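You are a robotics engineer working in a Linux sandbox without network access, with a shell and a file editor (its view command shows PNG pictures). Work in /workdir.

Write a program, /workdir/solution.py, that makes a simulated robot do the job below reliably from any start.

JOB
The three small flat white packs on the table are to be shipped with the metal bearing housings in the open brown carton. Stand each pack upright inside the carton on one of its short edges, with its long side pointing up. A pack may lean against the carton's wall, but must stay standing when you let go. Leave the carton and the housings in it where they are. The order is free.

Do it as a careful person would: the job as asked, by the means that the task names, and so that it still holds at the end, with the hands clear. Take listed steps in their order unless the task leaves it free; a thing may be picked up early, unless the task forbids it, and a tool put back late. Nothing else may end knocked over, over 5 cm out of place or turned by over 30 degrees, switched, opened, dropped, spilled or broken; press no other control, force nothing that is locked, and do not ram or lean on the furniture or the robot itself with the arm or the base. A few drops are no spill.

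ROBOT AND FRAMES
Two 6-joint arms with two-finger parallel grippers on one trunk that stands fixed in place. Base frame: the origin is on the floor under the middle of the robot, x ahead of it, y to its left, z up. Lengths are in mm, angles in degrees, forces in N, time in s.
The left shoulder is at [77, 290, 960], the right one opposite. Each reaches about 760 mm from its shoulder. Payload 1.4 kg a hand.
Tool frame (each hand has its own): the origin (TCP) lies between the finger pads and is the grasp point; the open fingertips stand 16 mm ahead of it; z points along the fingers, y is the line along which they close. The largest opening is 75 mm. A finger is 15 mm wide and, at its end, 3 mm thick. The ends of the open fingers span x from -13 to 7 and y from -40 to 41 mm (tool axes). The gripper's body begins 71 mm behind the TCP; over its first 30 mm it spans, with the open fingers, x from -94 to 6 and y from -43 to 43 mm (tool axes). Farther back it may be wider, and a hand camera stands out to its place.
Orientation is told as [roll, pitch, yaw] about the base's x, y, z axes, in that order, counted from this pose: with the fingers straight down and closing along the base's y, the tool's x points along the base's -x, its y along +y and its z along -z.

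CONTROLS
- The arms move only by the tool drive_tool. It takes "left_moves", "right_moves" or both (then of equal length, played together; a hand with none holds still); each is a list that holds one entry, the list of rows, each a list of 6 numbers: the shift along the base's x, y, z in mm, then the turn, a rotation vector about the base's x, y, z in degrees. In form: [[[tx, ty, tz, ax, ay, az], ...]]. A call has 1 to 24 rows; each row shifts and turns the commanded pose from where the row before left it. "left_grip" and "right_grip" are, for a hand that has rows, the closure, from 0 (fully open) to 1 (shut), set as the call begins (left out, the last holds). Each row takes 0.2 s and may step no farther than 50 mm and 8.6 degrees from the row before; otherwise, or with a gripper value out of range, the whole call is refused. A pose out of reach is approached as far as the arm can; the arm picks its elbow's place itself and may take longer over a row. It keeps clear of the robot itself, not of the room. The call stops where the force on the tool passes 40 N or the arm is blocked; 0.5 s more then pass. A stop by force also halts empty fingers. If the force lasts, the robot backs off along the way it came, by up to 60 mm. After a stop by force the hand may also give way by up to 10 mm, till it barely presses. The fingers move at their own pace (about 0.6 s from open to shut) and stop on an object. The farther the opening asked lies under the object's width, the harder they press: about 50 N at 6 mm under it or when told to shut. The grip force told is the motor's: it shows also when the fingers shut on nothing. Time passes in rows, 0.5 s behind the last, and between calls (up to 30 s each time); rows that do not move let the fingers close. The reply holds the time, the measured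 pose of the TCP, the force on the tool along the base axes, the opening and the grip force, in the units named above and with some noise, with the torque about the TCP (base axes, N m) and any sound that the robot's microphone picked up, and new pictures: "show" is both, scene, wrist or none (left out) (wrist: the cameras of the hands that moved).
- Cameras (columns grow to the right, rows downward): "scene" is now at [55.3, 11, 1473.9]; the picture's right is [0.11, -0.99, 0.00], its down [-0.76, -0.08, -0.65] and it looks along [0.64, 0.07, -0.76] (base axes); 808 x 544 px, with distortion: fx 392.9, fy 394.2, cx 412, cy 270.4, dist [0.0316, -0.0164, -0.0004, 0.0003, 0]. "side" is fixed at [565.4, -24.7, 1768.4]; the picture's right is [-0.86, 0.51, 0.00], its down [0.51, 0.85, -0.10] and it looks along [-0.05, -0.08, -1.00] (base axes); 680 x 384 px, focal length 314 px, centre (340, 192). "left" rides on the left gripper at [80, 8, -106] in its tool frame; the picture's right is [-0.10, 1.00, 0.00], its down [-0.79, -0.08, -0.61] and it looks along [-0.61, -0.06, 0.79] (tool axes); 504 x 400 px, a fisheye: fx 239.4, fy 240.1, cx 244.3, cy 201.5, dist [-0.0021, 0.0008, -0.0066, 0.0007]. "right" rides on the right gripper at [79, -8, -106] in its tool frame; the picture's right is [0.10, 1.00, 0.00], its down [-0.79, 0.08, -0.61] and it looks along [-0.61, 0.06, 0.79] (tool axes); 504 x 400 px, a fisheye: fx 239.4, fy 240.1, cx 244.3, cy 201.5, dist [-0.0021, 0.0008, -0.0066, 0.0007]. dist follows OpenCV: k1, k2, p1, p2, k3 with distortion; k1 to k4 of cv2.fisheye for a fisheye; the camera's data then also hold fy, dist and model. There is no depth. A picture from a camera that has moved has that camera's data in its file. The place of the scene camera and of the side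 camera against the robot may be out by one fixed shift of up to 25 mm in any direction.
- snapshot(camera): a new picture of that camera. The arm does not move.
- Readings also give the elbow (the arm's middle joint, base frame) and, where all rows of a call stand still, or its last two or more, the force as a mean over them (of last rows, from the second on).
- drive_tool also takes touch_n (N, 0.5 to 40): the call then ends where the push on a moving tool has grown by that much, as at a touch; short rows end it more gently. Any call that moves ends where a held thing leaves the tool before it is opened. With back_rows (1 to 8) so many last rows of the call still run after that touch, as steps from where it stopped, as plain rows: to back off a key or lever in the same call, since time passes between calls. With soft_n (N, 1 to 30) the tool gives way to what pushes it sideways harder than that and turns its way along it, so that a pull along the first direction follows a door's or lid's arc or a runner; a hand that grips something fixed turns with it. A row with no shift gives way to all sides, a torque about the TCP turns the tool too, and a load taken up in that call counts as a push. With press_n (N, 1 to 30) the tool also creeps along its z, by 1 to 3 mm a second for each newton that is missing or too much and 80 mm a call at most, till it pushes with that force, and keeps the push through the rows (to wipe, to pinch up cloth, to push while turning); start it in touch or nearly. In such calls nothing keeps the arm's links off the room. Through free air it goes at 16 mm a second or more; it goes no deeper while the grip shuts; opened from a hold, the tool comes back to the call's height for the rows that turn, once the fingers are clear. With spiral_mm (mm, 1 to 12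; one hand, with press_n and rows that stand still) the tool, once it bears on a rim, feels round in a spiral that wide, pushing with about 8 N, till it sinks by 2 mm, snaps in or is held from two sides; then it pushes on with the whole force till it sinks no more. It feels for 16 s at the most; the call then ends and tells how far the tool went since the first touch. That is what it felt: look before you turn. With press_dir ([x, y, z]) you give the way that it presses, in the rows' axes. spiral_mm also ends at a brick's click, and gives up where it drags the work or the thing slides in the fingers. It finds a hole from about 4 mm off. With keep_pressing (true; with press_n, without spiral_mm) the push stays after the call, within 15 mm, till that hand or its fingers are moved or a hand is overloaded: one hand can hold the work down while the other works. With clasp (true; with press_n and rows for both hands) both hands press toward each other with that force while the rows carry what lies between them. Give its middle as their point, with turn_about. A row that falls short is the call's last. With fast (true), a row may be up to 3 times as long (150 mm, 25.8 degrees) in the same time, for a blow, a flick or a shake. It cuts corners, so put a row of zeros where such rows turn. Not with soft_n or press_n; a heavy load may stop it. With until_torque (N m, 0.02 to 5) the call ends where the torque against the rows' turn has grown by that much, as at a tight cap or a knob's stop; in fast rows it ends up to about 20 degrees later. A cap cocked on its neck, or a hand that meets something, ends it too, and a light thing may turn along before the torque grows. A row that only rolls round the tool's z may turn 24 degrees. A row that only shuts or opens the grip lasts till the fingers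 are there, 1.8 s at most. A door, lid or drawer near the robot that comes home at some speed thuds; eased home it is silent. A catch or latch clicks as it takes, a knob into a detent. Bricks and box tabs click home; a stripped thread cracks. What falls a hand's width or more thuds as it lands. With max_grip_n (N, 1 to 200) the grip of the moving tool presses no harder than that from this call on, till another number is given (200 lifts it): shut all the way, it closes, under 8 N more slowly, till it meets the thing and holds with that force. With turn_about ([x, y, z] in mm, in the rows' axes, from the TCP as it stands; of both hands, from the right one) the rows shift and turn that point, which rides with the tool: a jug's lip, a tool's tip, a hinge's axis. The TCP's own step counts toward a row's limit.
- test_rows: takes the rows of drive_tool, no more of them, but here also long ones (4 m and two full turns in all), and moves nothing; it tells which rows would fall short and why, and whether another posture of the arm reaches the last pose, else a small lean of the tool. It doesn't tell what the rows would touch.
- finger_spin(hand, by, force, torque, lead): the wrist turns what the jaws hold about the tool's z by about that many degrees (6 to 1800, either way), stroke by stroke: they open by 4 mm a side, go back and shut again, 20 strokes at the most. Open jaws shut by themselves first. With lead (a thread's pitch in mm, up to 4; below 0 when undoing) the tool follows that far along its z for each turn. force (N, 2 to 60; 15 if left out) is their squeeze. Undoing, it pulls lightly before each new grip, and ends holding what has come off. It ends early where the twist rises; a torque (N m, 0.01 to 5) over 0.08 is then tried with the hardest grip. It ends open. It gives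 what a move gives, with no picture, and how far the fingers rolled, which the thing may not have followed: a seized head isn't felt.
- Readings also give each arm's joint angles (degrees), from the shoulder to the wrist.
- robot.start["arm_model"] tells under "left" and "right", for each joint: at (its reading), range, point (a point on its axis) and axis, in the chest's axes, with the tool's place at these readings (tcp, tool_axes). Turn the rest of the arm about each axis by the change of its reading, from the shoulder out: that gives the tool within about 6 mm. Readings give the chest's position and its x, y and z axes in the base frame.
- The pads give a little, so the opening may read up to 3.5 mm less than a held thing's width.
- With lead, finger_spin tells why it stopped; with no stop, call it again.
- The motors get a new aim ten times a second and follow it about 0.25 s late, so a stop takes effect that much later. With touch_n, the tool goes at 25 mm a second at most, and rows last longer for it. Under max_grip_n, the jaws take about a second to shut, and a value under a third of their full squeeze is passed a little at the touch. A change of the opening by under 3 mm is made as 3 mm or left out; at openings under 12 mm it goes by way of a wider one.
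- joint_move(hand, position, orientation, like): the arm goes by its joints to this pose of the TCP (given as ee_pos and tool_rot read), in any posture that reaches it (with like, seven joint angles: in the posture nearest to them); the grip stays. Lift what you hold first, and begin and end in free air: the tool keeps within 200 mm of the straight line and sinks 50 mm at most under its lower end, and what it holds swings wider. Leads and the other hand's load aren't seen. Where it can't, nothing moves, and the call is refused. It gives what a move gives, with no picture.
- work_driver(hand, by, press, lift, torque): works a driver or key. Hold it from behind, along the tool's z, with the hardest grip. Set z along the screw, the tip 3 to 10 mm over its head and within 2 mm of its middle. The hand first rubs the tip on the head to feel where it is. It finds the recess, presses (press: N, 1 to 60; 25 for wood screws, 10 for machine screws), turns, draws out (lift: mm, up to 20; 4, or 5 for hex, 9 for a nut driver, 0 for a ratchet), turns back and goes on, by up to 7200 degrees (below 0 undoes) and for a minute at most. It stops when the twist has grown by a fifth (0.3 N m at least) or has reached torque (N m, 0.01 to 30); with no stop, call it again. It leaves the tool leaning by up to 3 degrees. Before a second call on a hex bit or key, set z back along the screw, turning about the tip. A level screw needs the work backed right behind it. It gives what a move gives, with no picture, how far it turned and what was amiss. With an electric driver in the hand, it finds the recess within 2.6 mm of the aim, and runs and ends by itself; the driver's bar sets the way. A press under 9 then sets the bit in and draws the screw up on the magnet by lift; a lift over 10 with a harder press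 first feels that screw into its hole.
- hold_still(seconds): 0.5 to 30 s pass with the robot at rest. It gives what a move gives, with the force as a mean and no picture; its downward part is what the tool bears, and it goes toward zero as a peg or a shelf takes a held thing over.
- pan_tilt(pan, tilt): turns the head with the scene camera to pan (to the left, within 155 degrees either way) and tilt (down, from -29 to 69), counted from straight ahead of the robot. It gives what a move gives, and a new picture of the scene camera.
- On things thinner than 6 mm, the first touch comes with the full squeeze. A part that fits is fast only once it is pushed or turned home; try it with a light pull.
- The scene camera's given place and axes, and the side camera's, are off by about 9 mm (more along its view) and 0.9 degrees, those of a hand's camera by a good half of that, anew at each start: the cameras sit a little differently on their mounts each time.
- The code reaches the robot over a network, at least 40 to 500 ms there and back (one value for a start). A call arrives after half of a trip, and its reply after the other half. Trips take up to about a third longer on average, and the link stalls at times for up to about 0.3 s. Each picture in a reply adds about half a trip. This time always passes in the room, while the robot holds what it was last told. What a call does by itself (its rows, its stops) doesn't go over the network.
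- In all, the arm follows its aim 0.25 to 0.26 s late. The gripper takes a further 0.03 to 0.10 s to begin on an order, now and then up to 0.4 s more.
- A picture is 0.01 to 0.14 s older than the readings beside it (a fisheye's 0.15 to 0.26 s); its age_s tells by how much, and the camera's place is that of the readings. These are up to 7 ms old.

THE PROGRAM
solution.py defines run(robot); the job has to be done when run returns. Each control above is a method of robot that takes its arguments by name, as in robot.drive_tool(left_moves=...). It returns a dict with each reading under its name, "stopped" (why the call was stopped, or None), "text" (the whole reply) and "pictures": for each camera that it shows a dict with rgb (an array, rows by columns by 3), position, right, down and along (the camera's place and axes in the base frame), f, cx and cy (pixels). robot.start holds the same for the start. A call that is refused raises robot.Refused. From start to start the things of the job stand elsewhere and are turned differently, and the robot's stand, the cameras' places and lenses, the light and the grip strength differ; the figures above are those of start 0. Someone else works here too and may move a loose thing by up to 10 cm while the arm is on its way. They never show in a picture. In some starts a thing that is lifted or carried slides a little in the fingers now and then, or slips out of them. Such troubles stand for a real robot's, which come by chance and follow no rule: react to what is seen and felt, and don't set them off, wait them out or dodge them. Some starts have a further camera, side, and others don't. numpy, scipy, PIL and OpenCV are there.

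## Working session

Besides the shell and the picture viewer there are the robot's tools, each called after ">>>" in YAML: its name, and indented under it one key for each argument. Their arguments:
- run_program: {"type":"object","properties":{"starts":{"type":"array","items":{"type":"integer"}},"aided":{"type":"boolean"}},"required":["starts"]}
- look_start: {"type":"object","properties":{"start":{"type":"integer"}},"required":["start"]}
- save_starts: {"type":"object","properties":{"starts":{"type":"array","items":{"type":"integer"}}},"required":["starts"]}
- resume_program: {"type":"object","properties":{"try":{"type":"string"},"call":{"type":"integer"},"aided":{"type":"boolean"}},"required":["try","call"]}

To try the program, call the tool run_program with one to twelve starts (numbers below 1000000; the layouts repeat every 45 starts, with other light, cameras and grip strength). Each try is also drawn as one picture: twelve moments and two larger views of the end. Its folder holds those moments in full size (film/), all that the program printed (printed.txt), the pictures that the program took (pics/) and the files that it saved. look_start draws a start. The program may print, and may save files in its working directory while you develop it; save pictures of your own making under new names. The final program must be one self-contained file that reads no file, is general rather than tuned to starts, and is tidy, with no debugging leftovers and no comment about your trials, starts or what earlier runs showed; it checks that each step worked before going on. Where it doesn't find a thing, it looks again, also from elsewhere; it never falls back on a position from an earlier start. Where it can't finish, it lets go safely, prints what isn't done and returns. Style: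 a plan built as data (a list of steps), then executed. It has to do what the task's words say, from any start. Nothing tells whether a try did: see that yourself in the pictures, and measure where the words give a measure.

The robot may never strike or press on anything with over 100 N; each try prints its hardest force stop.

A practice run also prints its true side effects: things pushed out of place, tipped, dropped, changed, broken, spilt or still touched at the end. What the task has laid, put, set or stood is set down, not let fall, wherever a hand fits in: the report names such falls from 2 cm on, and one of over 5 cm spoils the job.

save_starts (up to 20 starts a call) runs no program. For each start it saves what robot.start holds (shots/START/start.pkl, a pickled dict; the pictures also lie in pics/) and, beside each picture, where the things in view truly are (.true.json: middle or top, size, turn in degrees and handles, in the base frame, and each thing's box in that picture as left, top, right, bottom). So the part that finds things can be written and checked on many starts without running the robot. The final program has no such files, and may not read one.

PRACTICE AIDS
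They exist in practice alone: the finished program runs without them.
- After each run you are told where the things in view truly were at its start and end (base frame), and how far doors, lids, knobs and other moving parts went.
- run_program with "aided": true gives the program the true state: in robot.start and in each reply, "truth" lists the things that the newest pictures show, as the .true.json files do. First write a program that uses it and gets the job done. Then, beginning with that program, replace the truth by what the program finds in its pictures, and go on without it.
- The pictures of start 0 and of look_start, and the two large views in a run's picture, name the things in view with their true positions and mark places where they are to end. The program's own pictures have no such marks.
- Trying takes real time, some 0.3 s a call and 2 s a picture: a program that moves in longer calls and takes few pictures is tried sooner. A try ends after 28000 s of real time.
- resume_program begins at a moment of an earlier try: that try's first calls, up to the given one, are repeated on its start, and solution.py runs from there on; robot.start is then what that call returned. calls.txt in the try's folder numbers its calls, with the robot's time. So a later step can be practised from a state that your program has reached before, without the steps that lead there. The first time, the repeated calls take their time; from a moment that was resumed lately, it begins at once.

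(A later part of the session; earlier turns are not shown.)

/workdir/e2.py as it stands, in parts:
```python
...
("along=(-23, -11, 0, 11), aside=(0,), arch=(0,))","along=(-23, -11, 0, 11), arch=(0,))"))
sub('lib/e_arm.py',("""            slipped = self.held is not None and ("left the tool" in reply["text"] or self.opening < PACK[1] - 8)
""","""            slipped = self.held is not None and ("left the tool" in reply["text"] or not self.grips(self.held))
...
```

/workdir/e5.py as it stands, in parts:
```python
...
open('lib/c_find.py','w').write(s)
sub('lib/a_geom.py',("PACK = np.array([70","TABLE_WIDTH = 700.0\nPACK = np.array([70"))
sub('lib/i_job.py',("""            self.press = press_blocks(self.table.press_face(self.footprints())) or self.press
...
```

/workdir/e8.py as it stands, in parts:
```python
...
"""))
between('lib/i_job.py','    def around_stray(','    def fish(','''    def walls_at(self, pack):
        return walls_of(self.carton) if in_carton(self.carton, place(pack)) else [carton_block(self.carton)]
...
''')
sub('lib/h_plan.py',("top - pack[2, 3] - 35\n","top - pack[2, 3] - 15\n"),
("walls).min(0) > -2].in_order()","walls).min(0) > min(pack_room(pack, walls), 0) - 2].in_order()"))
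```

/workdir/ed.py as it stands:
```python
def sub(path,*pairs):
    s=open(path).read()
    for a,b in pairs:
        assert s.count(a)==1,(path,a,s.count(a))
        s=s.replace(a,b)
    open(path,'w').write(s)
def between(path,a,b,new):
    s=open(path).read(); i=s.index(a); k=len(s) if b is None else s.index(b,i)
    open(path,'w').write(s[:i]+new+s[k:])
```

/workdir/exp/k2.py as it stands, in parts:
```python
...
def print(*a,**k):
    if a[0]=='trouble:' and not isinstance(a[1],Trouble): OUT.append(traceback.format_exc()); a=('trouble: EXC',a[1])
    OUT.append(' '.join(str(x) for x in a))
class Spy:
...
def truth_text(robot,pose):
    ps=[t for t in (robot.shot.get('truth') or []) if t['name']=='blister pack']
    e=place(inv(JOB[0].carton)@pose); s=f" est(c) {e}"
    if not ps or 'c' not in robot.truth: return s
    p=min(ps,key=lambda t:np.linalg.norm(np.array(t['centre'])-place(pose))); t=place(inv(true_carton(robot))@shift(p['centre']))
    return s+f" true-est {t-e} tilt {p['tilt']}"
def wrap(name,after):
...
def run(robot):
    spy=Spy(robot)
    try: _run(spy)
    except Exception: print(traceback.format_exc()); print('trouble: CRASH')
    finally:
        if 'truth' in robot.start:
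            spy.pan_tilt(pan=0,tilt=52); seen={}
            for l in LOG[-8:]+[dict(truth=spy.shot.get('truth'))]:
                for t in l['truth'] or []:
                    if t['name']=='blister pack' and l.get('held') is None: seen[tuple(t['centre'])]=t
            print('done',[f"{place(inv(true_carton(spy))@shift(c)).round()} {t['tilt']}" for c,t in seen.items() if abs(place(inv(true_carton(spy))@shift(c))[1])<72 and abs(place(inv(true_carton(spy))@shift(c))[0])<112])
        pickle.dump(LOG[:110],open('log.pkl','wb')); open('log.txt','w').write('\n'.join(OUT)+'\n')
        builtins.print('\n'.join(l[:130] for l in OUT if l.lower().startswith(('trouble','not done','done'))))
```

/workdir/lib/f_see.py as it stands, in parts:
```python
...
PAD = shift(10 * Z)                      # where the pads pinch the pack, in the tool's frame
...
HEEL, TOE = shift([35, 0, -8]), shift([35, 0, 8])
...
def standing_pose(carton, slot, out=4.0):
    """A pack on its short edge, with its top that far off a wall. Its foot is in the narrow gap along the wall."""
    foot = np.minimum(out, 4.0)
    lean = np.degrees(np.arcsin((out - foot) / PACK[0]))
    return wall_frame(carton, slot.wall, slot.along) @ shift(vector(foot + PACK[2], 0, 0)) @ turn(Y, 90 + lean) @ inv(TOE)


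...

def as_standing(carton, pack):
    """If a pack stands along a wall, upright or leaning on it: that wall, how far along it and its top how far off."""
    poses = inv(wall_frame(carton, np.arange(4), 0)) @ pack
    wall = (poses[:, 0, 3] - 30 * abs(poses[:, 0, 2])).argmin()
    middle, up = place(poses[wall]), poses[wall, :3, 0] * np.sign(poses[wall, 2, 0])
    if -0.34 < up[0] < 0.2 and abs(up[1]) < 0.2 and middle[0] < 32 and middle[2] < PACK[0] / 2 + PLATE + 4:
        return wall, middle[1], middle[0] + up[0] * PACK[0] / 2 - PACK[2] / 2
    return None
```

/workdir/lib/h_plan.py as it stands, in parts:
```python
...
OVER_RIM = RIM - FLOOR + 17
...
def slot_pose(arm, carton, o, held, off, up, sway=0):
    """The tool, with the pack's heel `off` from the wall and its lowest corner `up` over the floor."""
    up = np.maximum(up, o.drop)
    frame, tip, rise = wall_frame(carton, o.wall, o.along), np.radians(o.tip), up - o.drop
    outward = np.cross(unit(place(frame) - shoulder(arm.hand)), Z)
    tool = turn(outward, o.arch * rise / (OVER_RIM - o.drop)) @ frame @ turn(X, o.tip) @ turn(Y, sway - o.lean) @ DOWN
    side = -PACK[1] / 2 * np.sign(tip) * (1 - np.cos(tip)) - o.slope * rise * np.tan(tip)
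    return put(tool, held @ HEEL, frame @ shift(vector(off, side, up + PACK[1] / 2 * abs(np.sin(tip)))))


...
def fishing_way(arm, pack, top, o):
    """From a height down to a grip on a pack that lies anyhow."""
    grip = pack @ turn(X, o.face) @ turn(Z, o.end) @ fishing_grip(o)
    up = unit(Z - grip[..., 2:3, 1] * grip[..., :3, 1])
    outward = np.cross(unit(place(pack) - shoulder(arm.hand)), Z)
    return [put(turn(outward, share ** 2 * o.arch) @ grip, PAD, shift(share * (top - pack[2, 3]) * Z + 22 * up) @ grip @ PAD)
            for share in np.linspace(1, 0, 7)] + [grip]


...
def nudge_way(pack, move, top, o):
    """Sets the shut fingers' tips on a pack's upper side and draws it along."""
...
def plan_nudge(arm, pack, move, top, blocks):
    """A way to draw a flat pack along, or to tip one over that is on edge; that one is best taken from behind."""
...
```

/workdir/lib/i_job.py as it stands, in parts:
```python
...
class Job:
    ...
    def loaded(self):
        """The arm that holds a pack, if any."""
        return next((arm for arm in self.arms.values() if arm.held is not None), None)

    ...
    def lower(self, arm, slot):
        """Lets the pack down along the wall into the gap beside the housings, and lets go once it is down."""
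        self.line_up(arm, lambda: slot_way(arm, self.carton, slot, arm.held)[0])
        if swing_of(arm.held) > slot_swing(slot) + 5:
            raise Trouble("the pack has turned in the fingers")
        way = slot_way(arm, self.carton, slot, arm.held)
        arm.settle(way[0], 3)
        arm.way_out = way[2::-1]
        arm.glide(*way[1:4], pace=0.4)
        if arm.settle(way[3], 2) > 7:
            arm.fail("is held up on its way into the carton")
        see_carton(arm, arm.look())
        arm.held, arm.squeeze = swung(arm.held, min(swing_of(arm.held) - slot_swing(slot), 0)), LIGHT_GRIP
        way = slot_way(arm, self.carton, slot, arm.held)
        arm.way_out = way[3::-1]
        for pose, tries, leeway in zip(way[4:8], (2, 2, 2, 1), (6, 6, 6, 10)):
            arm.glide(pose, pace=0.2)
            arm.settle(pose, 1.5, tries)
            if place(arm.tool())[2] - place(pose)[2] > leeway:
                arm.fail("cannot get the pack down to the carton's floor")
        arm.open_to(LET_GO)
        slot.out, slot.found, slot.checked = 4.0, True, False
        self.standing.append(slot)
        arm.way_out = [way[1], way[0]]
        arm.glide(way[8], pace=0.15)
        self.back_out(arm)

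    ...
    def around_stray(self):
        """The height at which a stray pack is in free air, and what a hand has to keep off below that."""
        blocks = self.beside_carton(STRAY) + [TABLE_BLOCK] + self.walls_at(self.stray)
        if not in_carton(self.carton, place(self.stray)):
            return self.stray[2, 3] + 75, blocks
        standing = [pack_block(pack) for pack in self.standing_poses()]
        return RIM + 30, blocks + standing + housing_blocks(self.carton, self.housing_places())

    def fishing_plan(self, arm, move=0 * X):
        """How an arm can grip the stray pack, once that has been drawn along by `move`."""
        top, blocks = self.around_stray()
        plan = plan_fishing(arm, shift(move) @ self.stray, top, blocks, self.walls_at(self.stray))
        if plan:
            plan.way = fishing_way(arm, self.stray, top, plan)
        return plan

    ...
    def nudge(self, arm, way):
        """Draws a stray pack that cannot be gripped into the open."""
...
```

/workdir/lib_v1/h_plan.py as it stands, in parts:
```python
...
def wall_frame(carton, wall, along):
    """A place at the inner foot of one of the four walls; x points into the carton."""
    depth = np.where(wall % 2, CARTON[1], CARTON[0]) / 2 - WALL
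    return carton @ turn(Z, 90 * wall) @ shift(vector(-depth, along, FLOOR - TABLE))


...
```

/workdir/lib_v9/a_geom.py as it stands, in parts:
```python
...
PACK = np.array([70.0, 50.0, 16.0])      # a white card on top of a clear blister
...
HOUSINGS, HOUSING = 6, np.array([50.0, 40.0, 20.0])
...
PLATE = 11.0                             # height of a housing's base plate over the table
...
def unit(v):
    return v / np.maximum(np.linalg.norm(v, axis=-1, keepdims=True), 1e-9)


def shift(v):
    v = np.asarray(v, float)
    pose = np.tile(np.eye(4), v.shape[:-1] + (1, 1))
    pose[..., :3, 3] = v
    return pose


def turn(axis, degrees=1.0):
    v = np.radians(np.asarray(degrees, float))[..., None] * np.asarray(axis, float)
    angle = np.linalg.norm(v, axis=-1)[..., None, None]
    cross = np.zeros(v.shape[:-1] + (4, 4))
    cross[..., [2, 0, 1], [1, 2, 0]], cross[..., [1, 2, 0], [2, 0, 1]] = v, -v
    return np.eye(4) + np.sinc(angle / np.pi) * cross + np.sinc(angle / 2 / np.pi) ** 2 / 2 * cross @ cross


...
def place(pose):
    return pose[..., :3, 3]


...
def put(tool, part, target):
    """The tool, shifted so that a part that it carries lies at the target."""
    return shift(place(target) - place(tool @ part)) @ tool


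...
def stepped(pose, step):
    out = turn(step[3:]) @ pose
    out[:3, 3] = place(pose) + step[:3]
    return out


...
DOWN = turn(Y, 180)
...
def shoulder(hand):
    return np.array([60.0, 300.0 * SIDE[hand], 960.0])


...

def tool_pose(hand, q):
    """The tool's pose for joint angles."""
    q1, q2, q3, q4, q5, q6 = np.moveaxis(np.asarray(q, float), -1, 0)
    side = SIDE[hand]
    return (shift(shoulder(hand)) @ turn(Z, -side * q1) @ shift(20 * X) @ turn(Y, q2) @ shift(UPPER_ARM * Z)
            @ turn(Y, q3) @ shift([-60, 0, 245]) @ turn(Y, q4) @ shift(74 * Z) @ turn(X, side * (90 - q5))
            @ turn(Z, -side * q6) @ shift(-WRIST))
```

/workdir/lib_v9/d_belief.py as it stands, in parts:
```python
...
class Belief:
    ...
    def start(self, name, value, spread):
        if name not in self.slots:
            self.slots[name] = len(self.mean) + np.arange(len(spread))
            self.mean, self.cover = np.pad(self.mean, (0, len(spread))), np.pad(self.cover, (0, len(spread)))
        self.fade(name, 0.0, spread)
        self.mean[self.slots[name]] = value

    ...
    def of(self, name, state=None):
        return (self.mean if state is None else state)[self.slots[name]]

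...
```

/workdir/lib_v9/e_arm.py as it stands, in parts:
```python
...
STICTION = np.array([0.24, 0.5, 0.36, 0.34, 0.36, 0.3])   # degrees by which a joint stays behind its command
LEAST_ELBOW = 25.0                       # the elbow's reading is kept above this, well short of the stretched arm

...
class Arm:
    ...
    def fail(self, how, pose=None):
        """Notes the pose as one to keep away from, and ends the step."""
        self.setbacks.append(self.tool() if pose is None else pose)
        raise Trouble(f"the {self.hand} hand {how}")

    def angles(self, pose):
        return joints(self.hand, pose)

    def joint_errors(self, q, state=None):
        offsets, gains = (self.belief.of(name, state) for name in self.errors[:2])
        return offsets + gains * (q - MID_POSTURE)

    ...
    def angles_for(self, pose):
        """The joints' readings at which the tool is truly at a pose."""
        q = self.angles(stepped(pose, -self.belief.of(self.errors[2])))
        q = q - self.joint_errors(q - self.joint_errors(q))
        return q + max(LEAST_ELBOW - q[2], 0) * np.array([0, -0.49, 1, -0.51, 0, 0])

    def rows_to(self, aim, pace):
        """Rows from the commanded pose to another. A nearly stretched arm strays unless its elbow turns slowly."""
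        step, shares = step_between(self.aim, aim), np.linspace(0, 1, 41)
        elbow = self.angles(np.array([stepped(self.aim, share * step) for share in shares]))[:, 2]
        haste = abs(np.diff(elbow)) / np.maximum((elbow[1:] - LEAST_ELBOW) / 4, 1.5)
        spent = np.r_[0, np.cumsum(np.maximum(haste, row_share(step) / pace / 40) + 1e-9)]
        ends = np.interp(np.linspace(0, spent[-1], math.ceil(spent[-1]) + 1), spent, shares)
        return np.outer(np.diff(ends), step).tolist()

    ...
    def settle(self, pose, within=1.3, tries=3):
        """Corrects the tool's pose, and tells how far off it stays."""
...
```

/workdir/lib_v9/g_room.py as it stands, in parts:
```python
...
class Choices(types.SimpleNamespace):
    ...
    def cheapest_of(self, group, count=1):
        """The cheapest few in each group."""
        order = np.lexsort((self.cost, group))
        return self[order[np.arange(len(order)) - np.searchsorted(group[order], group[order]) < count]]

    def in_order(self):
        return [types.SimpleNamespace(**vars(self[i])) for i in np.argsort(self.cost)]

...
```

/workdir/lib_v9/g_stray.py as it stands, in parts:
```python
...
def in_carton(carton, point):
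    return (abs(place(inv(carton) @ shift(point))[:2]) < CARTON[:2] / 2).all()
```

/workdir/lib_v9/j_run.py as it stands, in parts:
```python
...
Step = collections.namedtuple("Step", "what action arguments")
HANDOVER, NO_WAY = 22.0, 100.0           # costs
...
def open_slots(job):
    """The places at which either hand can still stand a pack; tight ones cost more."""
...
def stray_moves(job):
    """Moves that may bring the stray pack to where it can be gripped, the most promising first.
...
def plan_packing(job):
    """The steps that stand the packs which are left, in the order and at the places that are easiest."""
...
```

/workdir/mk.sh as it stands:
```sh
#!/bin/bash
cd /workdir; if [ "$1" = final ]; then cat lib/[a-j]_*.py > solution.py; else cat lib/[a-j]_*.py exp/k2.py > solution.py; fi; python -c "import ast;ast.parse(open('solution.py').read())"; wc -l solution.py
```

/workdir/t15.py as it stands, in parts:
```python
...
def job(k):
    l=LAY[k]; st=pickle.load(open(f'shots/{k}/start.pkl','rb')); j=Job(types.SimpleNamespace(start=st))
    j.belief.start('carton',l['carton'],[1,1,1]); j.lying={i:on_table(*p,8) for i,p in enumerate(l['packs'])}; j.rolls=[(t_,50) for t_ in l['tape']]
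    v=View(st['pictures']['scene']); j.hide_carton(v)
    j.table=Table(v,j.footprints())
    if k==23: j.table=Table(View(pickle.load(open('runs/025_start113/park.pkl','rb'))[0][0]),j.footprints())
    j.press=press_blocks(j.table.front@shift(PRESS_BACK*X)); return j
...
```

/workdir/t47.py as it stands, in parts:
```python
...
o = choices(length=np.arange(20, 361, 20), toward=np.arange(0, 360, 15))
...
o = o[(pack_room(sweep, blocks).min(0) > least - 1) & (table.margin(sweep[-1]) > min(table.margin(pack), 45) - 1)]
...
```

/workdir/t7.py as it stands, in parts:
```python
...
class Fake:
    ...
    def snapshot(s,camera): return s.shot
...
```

```bash
cd /workdir && python - <<'EOF'
from ed import *
sub('lib/e_arm.py',("LEAST_ELBOW = 25.0                       # the elbow's reading is kept above this, well short of the stretched arm",
"LEAST_ELBOW = 31.0                       # the elbow's reading is kept above this, well short of the stretched arm"),
('''        """The joints' readings at which the tool is truly at a pose."""
        q = self.angles(stepped(pose, -self.belief.of(self.errors[2])))
        q = q - self.joint_errors(q - self.joint_errors(q))
        return q + max(LEAST_ELBOW - q[2], 0) * np.array([0, -0.49, 1, -0.51, 0, 0])
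''','''        """The joints' readings at which the tool is truly at a pose.

        To reach one that is a little too far, the tool leans outward about its tip or the foot of its pack."""
        pose = stepped(pose, -self.belief.of(self.errors[2]))
        tip = np.eye(4) if self.held is None else self.held @ HEEL
        q = self.angles(put(turn(outward(self.hand, pose), np.arange(0, 10, 0.1)) @ pose, tip, pose @ tip))
        q = q - self.joint_errors(q - self.joint_errors(q))
        q = q[np.minimum(q[:, 2], LEAST_ELBOW).argmax()]
        return q + max(LEAST_ELBOW - q[2], 0) * np.array([0, -0.49, 1, -0.51, 0, 0])
'''),
("np.maximum((elbow[1:] - LEAST_ELBOW) / 4, 1.5)","np.maximum((elbow[1:] - LEAST_ELBOW) / 4, 0) + 1.5"))
sub('lib/e_arm.py',("abs(np.diff(elbow)) / np.maximum((elbow[1:] - LEAST_ELBOW) / 4, 0) + 1.5","abs(np.diff(elbow)) / (1.5 + np.maximum(elbow[1:] - LEAST_ELBOW, 0) / 4)"))
sub('lib/a_geom.py',('''def tool_pose(hand, q):''','''def outward(hand, pose):
    """The level axis about which a tool is turned so that it points farther out from the shoulder."""
    return unit(np.cross(place(pose) - shoulder(hand), Z))


def tool_pose(hand, q):'''))
sub('lib/h_plan.py',('''    outward = np.cross(unit(place(frame) - shoulder(arm.hand)), Z)
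    tool = turn(outward, o.arch * rise / (OVER_RIM - o.drop)) @ frame @ turn(X, o.tip) @ turn(Y, sway - o.lean) @ DOWN
''','''    arch = turn(outward(arm.hand, frame), o.arch * rise / (OVER_RIM - o.drop))
    tool = arch @ frame @ turn(X, o.tip) @ turn(Y, sway - o.lean) @ DOWN
'''),
('''    outward = np.cross(unit(place(pack) - shoulder(arm.hand)), Z)
    return [put(turn(outward, share ** 2 * o.arch) @ grip, PAD, shift(share * (top - pack[2, 3]) * Z + 22 * up) @ grip @ PAD)
            for share in np.linspace(1, 0, 7)] + [grip]''','''    axis, rise = outward(arm.hand, pack), (top - pack[2, 3]) * Z
    return [put(turn(axis, share ** 2 * o.arch) @ grip, PAD, shift(share * rise + 22 * up) @ grip @ PAD)
            for share in np.linspace(1, 0, 7)] + [grip]'''))
sub('lib/i_job.py',('''        if arm.settle(way[3], 2) > 7:
            arm.fail("is held up on its way into the carton")''','''        if arm.settle(way[3], 2) > 12 or place(arm.tool())[2] - place(way[3])[2] > 7:
            arm.fail("is held up on its way into the carton")'''))
sub('lib/f_see.py',('''def as_standing(carton, pack):
    """If a pack stands along a wall, upright or leaning on it: that wall, how far along it and its top how far off."""''',
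'''def as_standing(carton, pack, most=12):
    """If a pack stands along a wall and leans off it by no more than `most` degrees:
    that wall, how far along it, and its top how far off it."""'''),
('''    if -0.34 < up[0] < 0.2 and abs(up[1]) < 0.2 and middle[0] < 32 and middle[2] < PACK[0] / 2 + PLATE + 4:''',
'''    lean, tip = np.degrees(np.arcsin(up[:2]))
    if -20 < lean < most and abs(tip) < 12 and middle[0] < 32 and middle[2] < PACK[0] / 2 + HOUSING[2] + 4:'''))
EOF
grep -n "outward" lib/*.py | cut -c1-150; grep -n "def plan_recovery" -A18 lib/j_run.py | head -5
```

```text
lib/a_geom.py:145:def outward(hand, pose):
lib/b_cam.py:82:    for a, b, outward in lines:
lib/b_cam.py:84:        dots += [(a + (b - a) * s / length, (b - a) / length, outward)
lib/b_cam.py:108:    points, along, outward = edges
lib/b_cam.py:112:    return at, tangent, normal * np.sign(((view.pixels(carry(poses, points + outward)) - at) * normal).sum(-1))[..., None]
lib/b_cam.py:127:    """Moves a body's pose, in the camera's frame, till its edges lie where the picture falls off outward.
lib/c_find.py:43:        points, _, outward = carton_outline(view, guess, 14.0)
lib/c_find.py:45:        across = step * outward @ guess[:3, :3].T
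lib/e_arm.py:81:        To reach one that is a little too far, the tool leans outward about its tip or the foot of its pack."""
lib/e_arm.py:84:        q = self.angles(put(turn(outward(self.hand, pose), np.arange(0, 10, 0.1)) @ pose, tip, pose @ tip))
lib/h_plan.py:159:    arch = turn(outward(arm.hand, frame), o.arch * rise / (OVER_RIM - o.drop))
lib/h_plan.py:254:    axis, rise = outward(arm.hand, pack), (top - pack[2, 3]) * Z
84:def plan_recovery(job):
85-    """The step that picks up a pack which has fallen badly, or that draws it to where it can be picked up."""
86-    if job.stray is None or job.loaded() or job.tries_left["fishing"] <= 0:
87-        return []
88-    job.tries_left["fishing"] -= 1
```

```bash
cd /workdir && sed -i 's/def outward(hand, pose)/def leaning_axis(hand, pose)/' lib/a_geom.py && sed -i 's/outward(self.hand, pose)/leaning_axis(self.hand, pose)/' lib/e_arm.py && sed -i 's/outward(arm.hand, /leaning_axis(arm.hand, /' lib/h_plan.py && python - <<'EOF'
from ed import *
between('lib/j_run.py','def plan_recovery(job):','def plan_packing(job):','''def righting_moves(job):
    """The move that tips the stray pack upright, if it leans off a wall with its foot in the gap there."""
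    leaning = in_carton(job.carton, place(job.stray)) and as_standing(job.carton, job.stray, 40)
    if not leaning or job.vain_moves:
        return []
    wall, _, out = leaning
    return [-(out + 3) * wall_frame(job.carton, wall, 0)[:3, 0]]


def nudge_steps(job, what, moves):
    """The step for the first of the moves that a hand can make with the stray pack."""
    top, blocks = job.around_stray()
    for move in moves:
        nudges = [(plan, arm) for arm in job.arms.values() if (plan := plan_nudge(arm, job.stray, move, top, blocks))]
        if nudges:
            plan, arm = min(nudges, key=lambda nudge: nudge[0].cost)
            return [Step(what, job.nudge, (arm, nudge_way(job.stray, move, top, plan)))]
    return []


def plan_recovery(job):
    """The step that rights a pack which has fallen badly, picks it up, or draws it to where it can be picked up."""
    if job.stray is None or job.loaded() or job.tries_left["fishing"] <= 0:
        return []
    job.tries_left["fishing"] -= 1
    righting = nudge_steps(job, "tip the leaning pack upright", righting_moves(job))
    if righting:
        return righting
    grips = [(plan.cost, hand) for hand, arm in job.arms.items() if (plan := job.fishing_plan(arm))]
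    fishing = [Step("pick up the fallen pack", job.fish, (job.arms[hand],)) for _, hand in sorted(grips)[:1]]
    if grips and min(grips)[0] < HANDOVER:
        return fishing
    return nudge_steps(job, "draw the fallen pack into the open", stray_moves(job)) or fishing


''')
EOF
grep -n "def plan_packing" lib/j_run.py; grep -n -E "^#2[5-9]" runs/043_start187/log.txt | cut -c1-80; ./mk.sh
```

```text
119:def plan_packing(job):
19:#29 t71.3 survey the table
125:#253 t463.9 check that the pack stands cost=20.3 wall=0.0 along=24.0 tip=6.0
143:#283 t525.9 survey the table
147:#285 t533.2 pick up the fallen pack left
2356 solution.py
```

>>> resume_program:
  try: "043_start187"
  call: 284
  aided: true

```text
start 187: the program crashed; ended at 535 s after 1 calls; force stops 0; side effects: none; picture: runs/049_start187/film.png
truly, at the start (base frame, mm): blister pack middle [600.0, -212.0, 758.0], turned -3.0 degrees; housing carton top [623.0, 28.0, 753.0], turned -23.0 degrees; blister pack middle [650.0, 217.0, 758.0], turned 38.0 degrees; blister pack middle [535.0, 241.0, 758.0], turned 37.0 degrees; roll of hazard tape middle [492.0, 375.0, 774.0], turned -90.0 degrees; bearing in the bearing housing middle [575.0, 77.0, 776.0], slid to 0.0 (shut 0.0, open 7.0); bearing in the bearing housing middle [550.0, 31.0, 776.0], slid to 0.0 (shut 0.0, open 7.0); bearing housing middle [575.0, 77.0, 763.0], turned -23.0 degrees; bearing housing middle [550.0, 31.0, 763.0], turned -25.0 degrees; open carton middle [623.0, 28.0, 806.0], turned -23.0 degrees; bearing in the bearing housing middle [630.0, 55.0, 776.0], slid to 0.0 (shut 0.0, open 7.0); bearing housing middle [630.0, 55.0, 763.0], turned -22.0 degrees; bearing in the bearing housing middle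 [615.0, 2.0, 776.0], slid to 0.0 (shut 0.0, open 7.0); bearing housing middle [615.0, 2.0, 763.0], turned -23.0 degrees
truly, at the end (base frame, mm): blister pack middle [557.0, 105.0, 789.0], turned -24.0 degrees; housing carton top [631.0, 47.0, 753.0], turned -24.0 degrees; blister pack middle [650.0, 217.0, 758.0], turned 38.0 degrees; blister pack middle [608.0, -4.0, 788.0], turned -1.0 degrees; roll of hazard tape middle [492.0, 375.0, 774.0], turned -90.0 degrees
truly, parts that move: bearing in the bearing housing slides from 0 (shut) to 7 (open) mm: 0 at the start, 0 to 0 on the way, 0 at the end; servo press left start button slides from 0 (shut) to 5 (open) mm: -0 at the start, -0 to -0 on the way, -0 at the end
Traceback (most recent call last):
  File "solution.py", line 2354, in run
    print('done',[f"{place(inv(true_carton(spy))@shift(c)).round()} {t['tilt']}" for c,t in seen.items() if abs(place(inv(true_carton(spy))@shift(c))[1])<72 and abs(place(inv(true_carton(spy))@shift(c))[0])<112])
                                                                                                                          ~~~~~~~~~~~^^^^^
  File "solution.py", line 2268, in true_carton
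    c=robot.truth['c']; Ct=on_table(*c['centre'][:2],c['yaw'])
      ~~~~~~~~~~~^^^^^
KeyError: 'c'
```

```bash
cd /workdir; R=$(ls runs | tail -1); echo $R; grep -E "^#|trouble|standing|stray|TEXT|nudge|fishing|done" runs/$R/log.txt | grep -v -E "survey|orient" | sed -E 's/ +/ /g; s/est\(c\) //; s/true-est/e/; s/the //g; s/\.0( |$)/\1/g' | cut -c1-140 | head -50
```

```text
049_start187grep: runs/049_start187/log.txt: No such file or directory
```

```bash
cd /workdir && python - <<'EOF'
from ed import *
sub('exp/k2.py',("    spy=Spy(robot)\n","""    spy=Spy(robot)
    if not all(c in (robot.start.get('pictures') or {}) for c in ('left','right','scene')):
        spy.start={**robot.hold_still(seconds=0.5),'pictures':{c:robot.snapshot(camera=c)['pictures'][c] for c in ('left','right','scene')}}
"""),("        if 'truth' in robot.start:\n","        if 'c' in spy.truth:\n"))
EOF
./mk.sh
```

```text
2358 solution.py
```

>>> resume_program:
  try: "043_start187"
  call: 284
  aided: true

```text
start 187: the program ran to its end; ended at 949 s after 219 calls; force stops 0; side effects: none; picture: runs/050_start187/film.png
truly, at the start (base frame, mm): blister pack middle [600.0, -212.0, 758.0], turned -3.0 degrees; housing carton top [623.0, 28.0, 753.0], turned -23.0 degrees; blister pack middle [650.0, 217.0, 758.0], turned 38.0 degrees; blister pack middle [535.0, 241.0, 758.0], turned 37.0 degrees; roll of hazard tape middle [492.0, 375.0, 774.0], turned -90.0 degrees; bearing in the bearing housing middle [575.0, 77.0, 776.0], slid to 0.0 (shut 0.0, open 7.0); bearing in the bearing housing middle [550.0, 31.0, 776.0], slid to 0.0 (shut 0.0, open 7.0); bearing housing middle [575.0, 77.0, 763.0], turned -23.0 degrees; bearing housing middle [550.0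, 31.0, 763.0], turned -25.0 degrees; open carton middle [623.0, 28.0, 806.0], turned -23.0 degrees; bearing in the bearing housing middle [630.0, 55.0, 776.0], slid to 0.0 (shut 0.0, open 7.0); bearing housing middle [630.0, 55.0, 763.0], turned -22.0 degrees; bearing in the bearing housing middle [615.0, 2.0, 776.0], slid to 0.0 (shut 0.0, open 7.0); bearing housing middle [615.0, 2.0, 763.0], turned -23.0 degrees
truly, at the end (base frame, mm): blister pack middle [547.0, 110.0, 788.0], turned 122.0 degrees; housing carton top [629.0, 48.0, 753.0], turned -24.0 degrees; blister pack middle [631.0, 111.0, 788.0], turned -58.0 degrees; blister pack middle [606.0, -4.0, 788.0], turned -58.0 degrees; roll of hazard tape middle [492.0, 375.0, 774.0], turned -90.0 degrees
truly, parts that move: bearing in the bearing housing slides from 0 (shut) to 7 (open) mm: 0 at the start, 0 to 0 on the way, 0 at the end; servo press left start button slides from 0 (shut) to 5 (open) mm: -0 at the start, -0 to -0 on the way, -0 at the end
done ['[-100.   23.   38.] 90', '[-24.  58.  38.] 90', '[  0. -57.  38.] 90']
```

```bash
cd /workdir; R=$(ls runs | tail -1); echo $R; grep -E "^#|trouble|standing|stray|TEXT|nudge|fishing|done" runs/$R/log.txt | grep -v -E "survey|orient" | sed -E 's/ +/ /g; s/est\(c\) //; s/true-est/e/; s/the //g; s/\.0( |$)/\1/g' | cut -c1-140 | head -50
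```

```text
050_start187
 stray 4.6 n4 tilt 77 up 13 [-93. 23.5 39.2] e [ 1.8 -0.7 -0.2] tilt 106
 stray 5 n4 tilt 77 up 14 [-92.8 23.2 39. ] e [ 1.7 -0.3 -0. ] tilt 106
 nudge left [-17.2 8.9 -0. ] None
 nudge right [-17.2 8.9 -0. ] None
 fishing left cost=22.5 face=0 end=0 tilt=120 lean=-14 twist=24 along=-23 arch=40 opening=72
 fishing right None
 nudge left [ 24.2 -14. 0. ] cost=9 yaw=330 tilt=28 lean=10 ahead=2 aside=0
 nudge right [ 24.2 -14. 0. ] cost=8.7 yaw=90 tilt=44 lean=-20 ahead=-2 aside=0
#53 t632.2 draw fallen pack into open right
 nudge #59 n1 off [ 1. -1. 1.3] F [ 1. -0.6 1.6] w 0 q 61
 stray 3.6 n4 tilt 88 up 3 [ -1.1 -54.9 39.3] e [ 0.8 -1. -1.3] tilt 90
 stray 5.6 n4 tilt 90 up 2 [ -1.1 -56.1 38.4] e [ 0.8 0.2 -0.4] tilt 90
#77 t709.5 draw pack nearer left 0
#94 t746.8 grip pack with left hand left 0
#108 t767.9 turn pack upright left -5
#125 t792.2 stand pack in carton left cost=8.7 wall=3 along=-6 tip=24 lean=2 rest=3 drop=9 arch=0 slope=0.5 inward=28 hand=left
#154 t835.9 check that pack stands cost=8.7 wall=3 along=-6 tip=24 lean=2 rest=3 drop=9 arch=0 slope=0.5 inward=28 hand=left out=4 found=1 c
 standing 1.00 [ 3. -24. 2.2] [-6. 57. 38.] e [-17.8 1.4 0. ] tilt 90
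#159 t844.1 check that pack stands right
 standing 0.97 [1. 2.5 4.6] [ -1.1 -57. 38. ] e [1.2 0.1 0. ] tilt 90
 stray 3.4 n4 tilt 88 up 2 [-100.5 23.3 39.7] e [ 0.4 0. -1.7] tilt 90
 stray 5.7 n4 tilt 90 up 1 [-100.4 22.7 37.7] e [0.3 0.5 0.3] tilt 90
#197 t910.6 check that pack stands right
 standing 0.96 [1. 2.5 5. ] [ -2.5 -57. 38. ] e [2.6 0.1 0. ] tilt 90
#202 t924.1 check that pack stands cost=8.7 wall=3 along=-24 tip=24 lean=2 rest=3 drop=9 arch=0 slope=0.5 inward=28 hand=left out=2.2 found=
 standing 1.00 [ 3. -23.8 2.8] [-24. 57. 38.] e [0.2 1.4 0. ] tilt 90
#206 t932.1 check that pack stands left
 standing 0.86 [ 0. 24.9 -1.6] [-97. 22.7 38. ] e [-3.1 0.5 0. ] tilt 90
done ['[-100. 23. 38.] 90', '[-24. 58. 38.] 90', '[ 0. -57. 38.] 90']
```

```bash
cd /workdir && python - <<'EOF'
from ed import *
sub('lib/j_run.py',('''    """The move that tips the stray pack upright, if it leans off a wall with its foot in the gap there."""''',
'''    """Moves that tip the stray pack upright, or far enough to settle so, if it leans off a wall with its foot there."""'''),
('''    return [-(out + 3) * wall_frame(job.carton, wall, 0)[:3, 0]]''','''    return [(left - out) * wall_frame(job.carton, wall, 0)[:3, 0] for left in (-3, 3, 7, 10) if out > left + 3]'''))
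EOF
cat > t91.py <<'EOF'
from t15 import *
for k in map(int,sys.argv[1:]):
    j=job(k); S=open_slots(j); S=S.cheapest_of(S.wall*2+(S.hand=='left')).in_order(); s=f'{k}'
    for sl in S:
        j.stray=standing_pose(j.carton,sl,21); j.vain_moves=[]
        mv=righting_moves(j); top,blocks=j.around_stray()
        r=[any(plan_nudge(a,j.stray,m,top,blocks) for a in j.arms.values()) for m in mv]
        s+=f' | {sl.hand[0]}{sl.wall} c{sl.cost:.0f} '+''.join('.Y'[int(x)] for x in r)
    print(s,flush=True)
EOF
OMP_NUM_THREADS=1 python t91.py 6 7 13 0 30 31 16 10
```

```text
6 | l3 c31 ...Y | l2 c35 YYYY | r3 c43 .... | r0 c76 .YYY
7 | l1 c6 YYYY | l3 c6 YYYY | l0 c14 .YYY | r1 c26 YYYY | r0 c28 .YYY
13 | l0 c14 YYYY | l1 c20 ..YY | r1 c33 ...Y | r2 c39 YYYY
0 | r0 c16 .YYY | r1 c16 YYYY | l0 c36 .YYY | l3 c48 YYYY
30 | r1 c12 YYYY | r0 c16 .YYY | l3 c19 YYYY | l1 c36 YYYY
31 | r1 c7 YYYY | r3 c9 YYYY | r2 c17 YYYY | l1 c43 YYYY | l2 c75 .YYY
16 | r3 c4 YYYY | r1 c4 YYYY | r2 c9 ...Y
Still running in the background as job /tmp/bash_jobs.1000/611f5156a1d7 (pid 8990).
```

```bash
cd /workdir && kill -- -$(cat /tmp/bash_jobs.1000/611f5156a1d7/pid); ./mk.sh; rm -rf lib_v9; cp -r lib lib_v9
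```

```text
2358 solution.py
```

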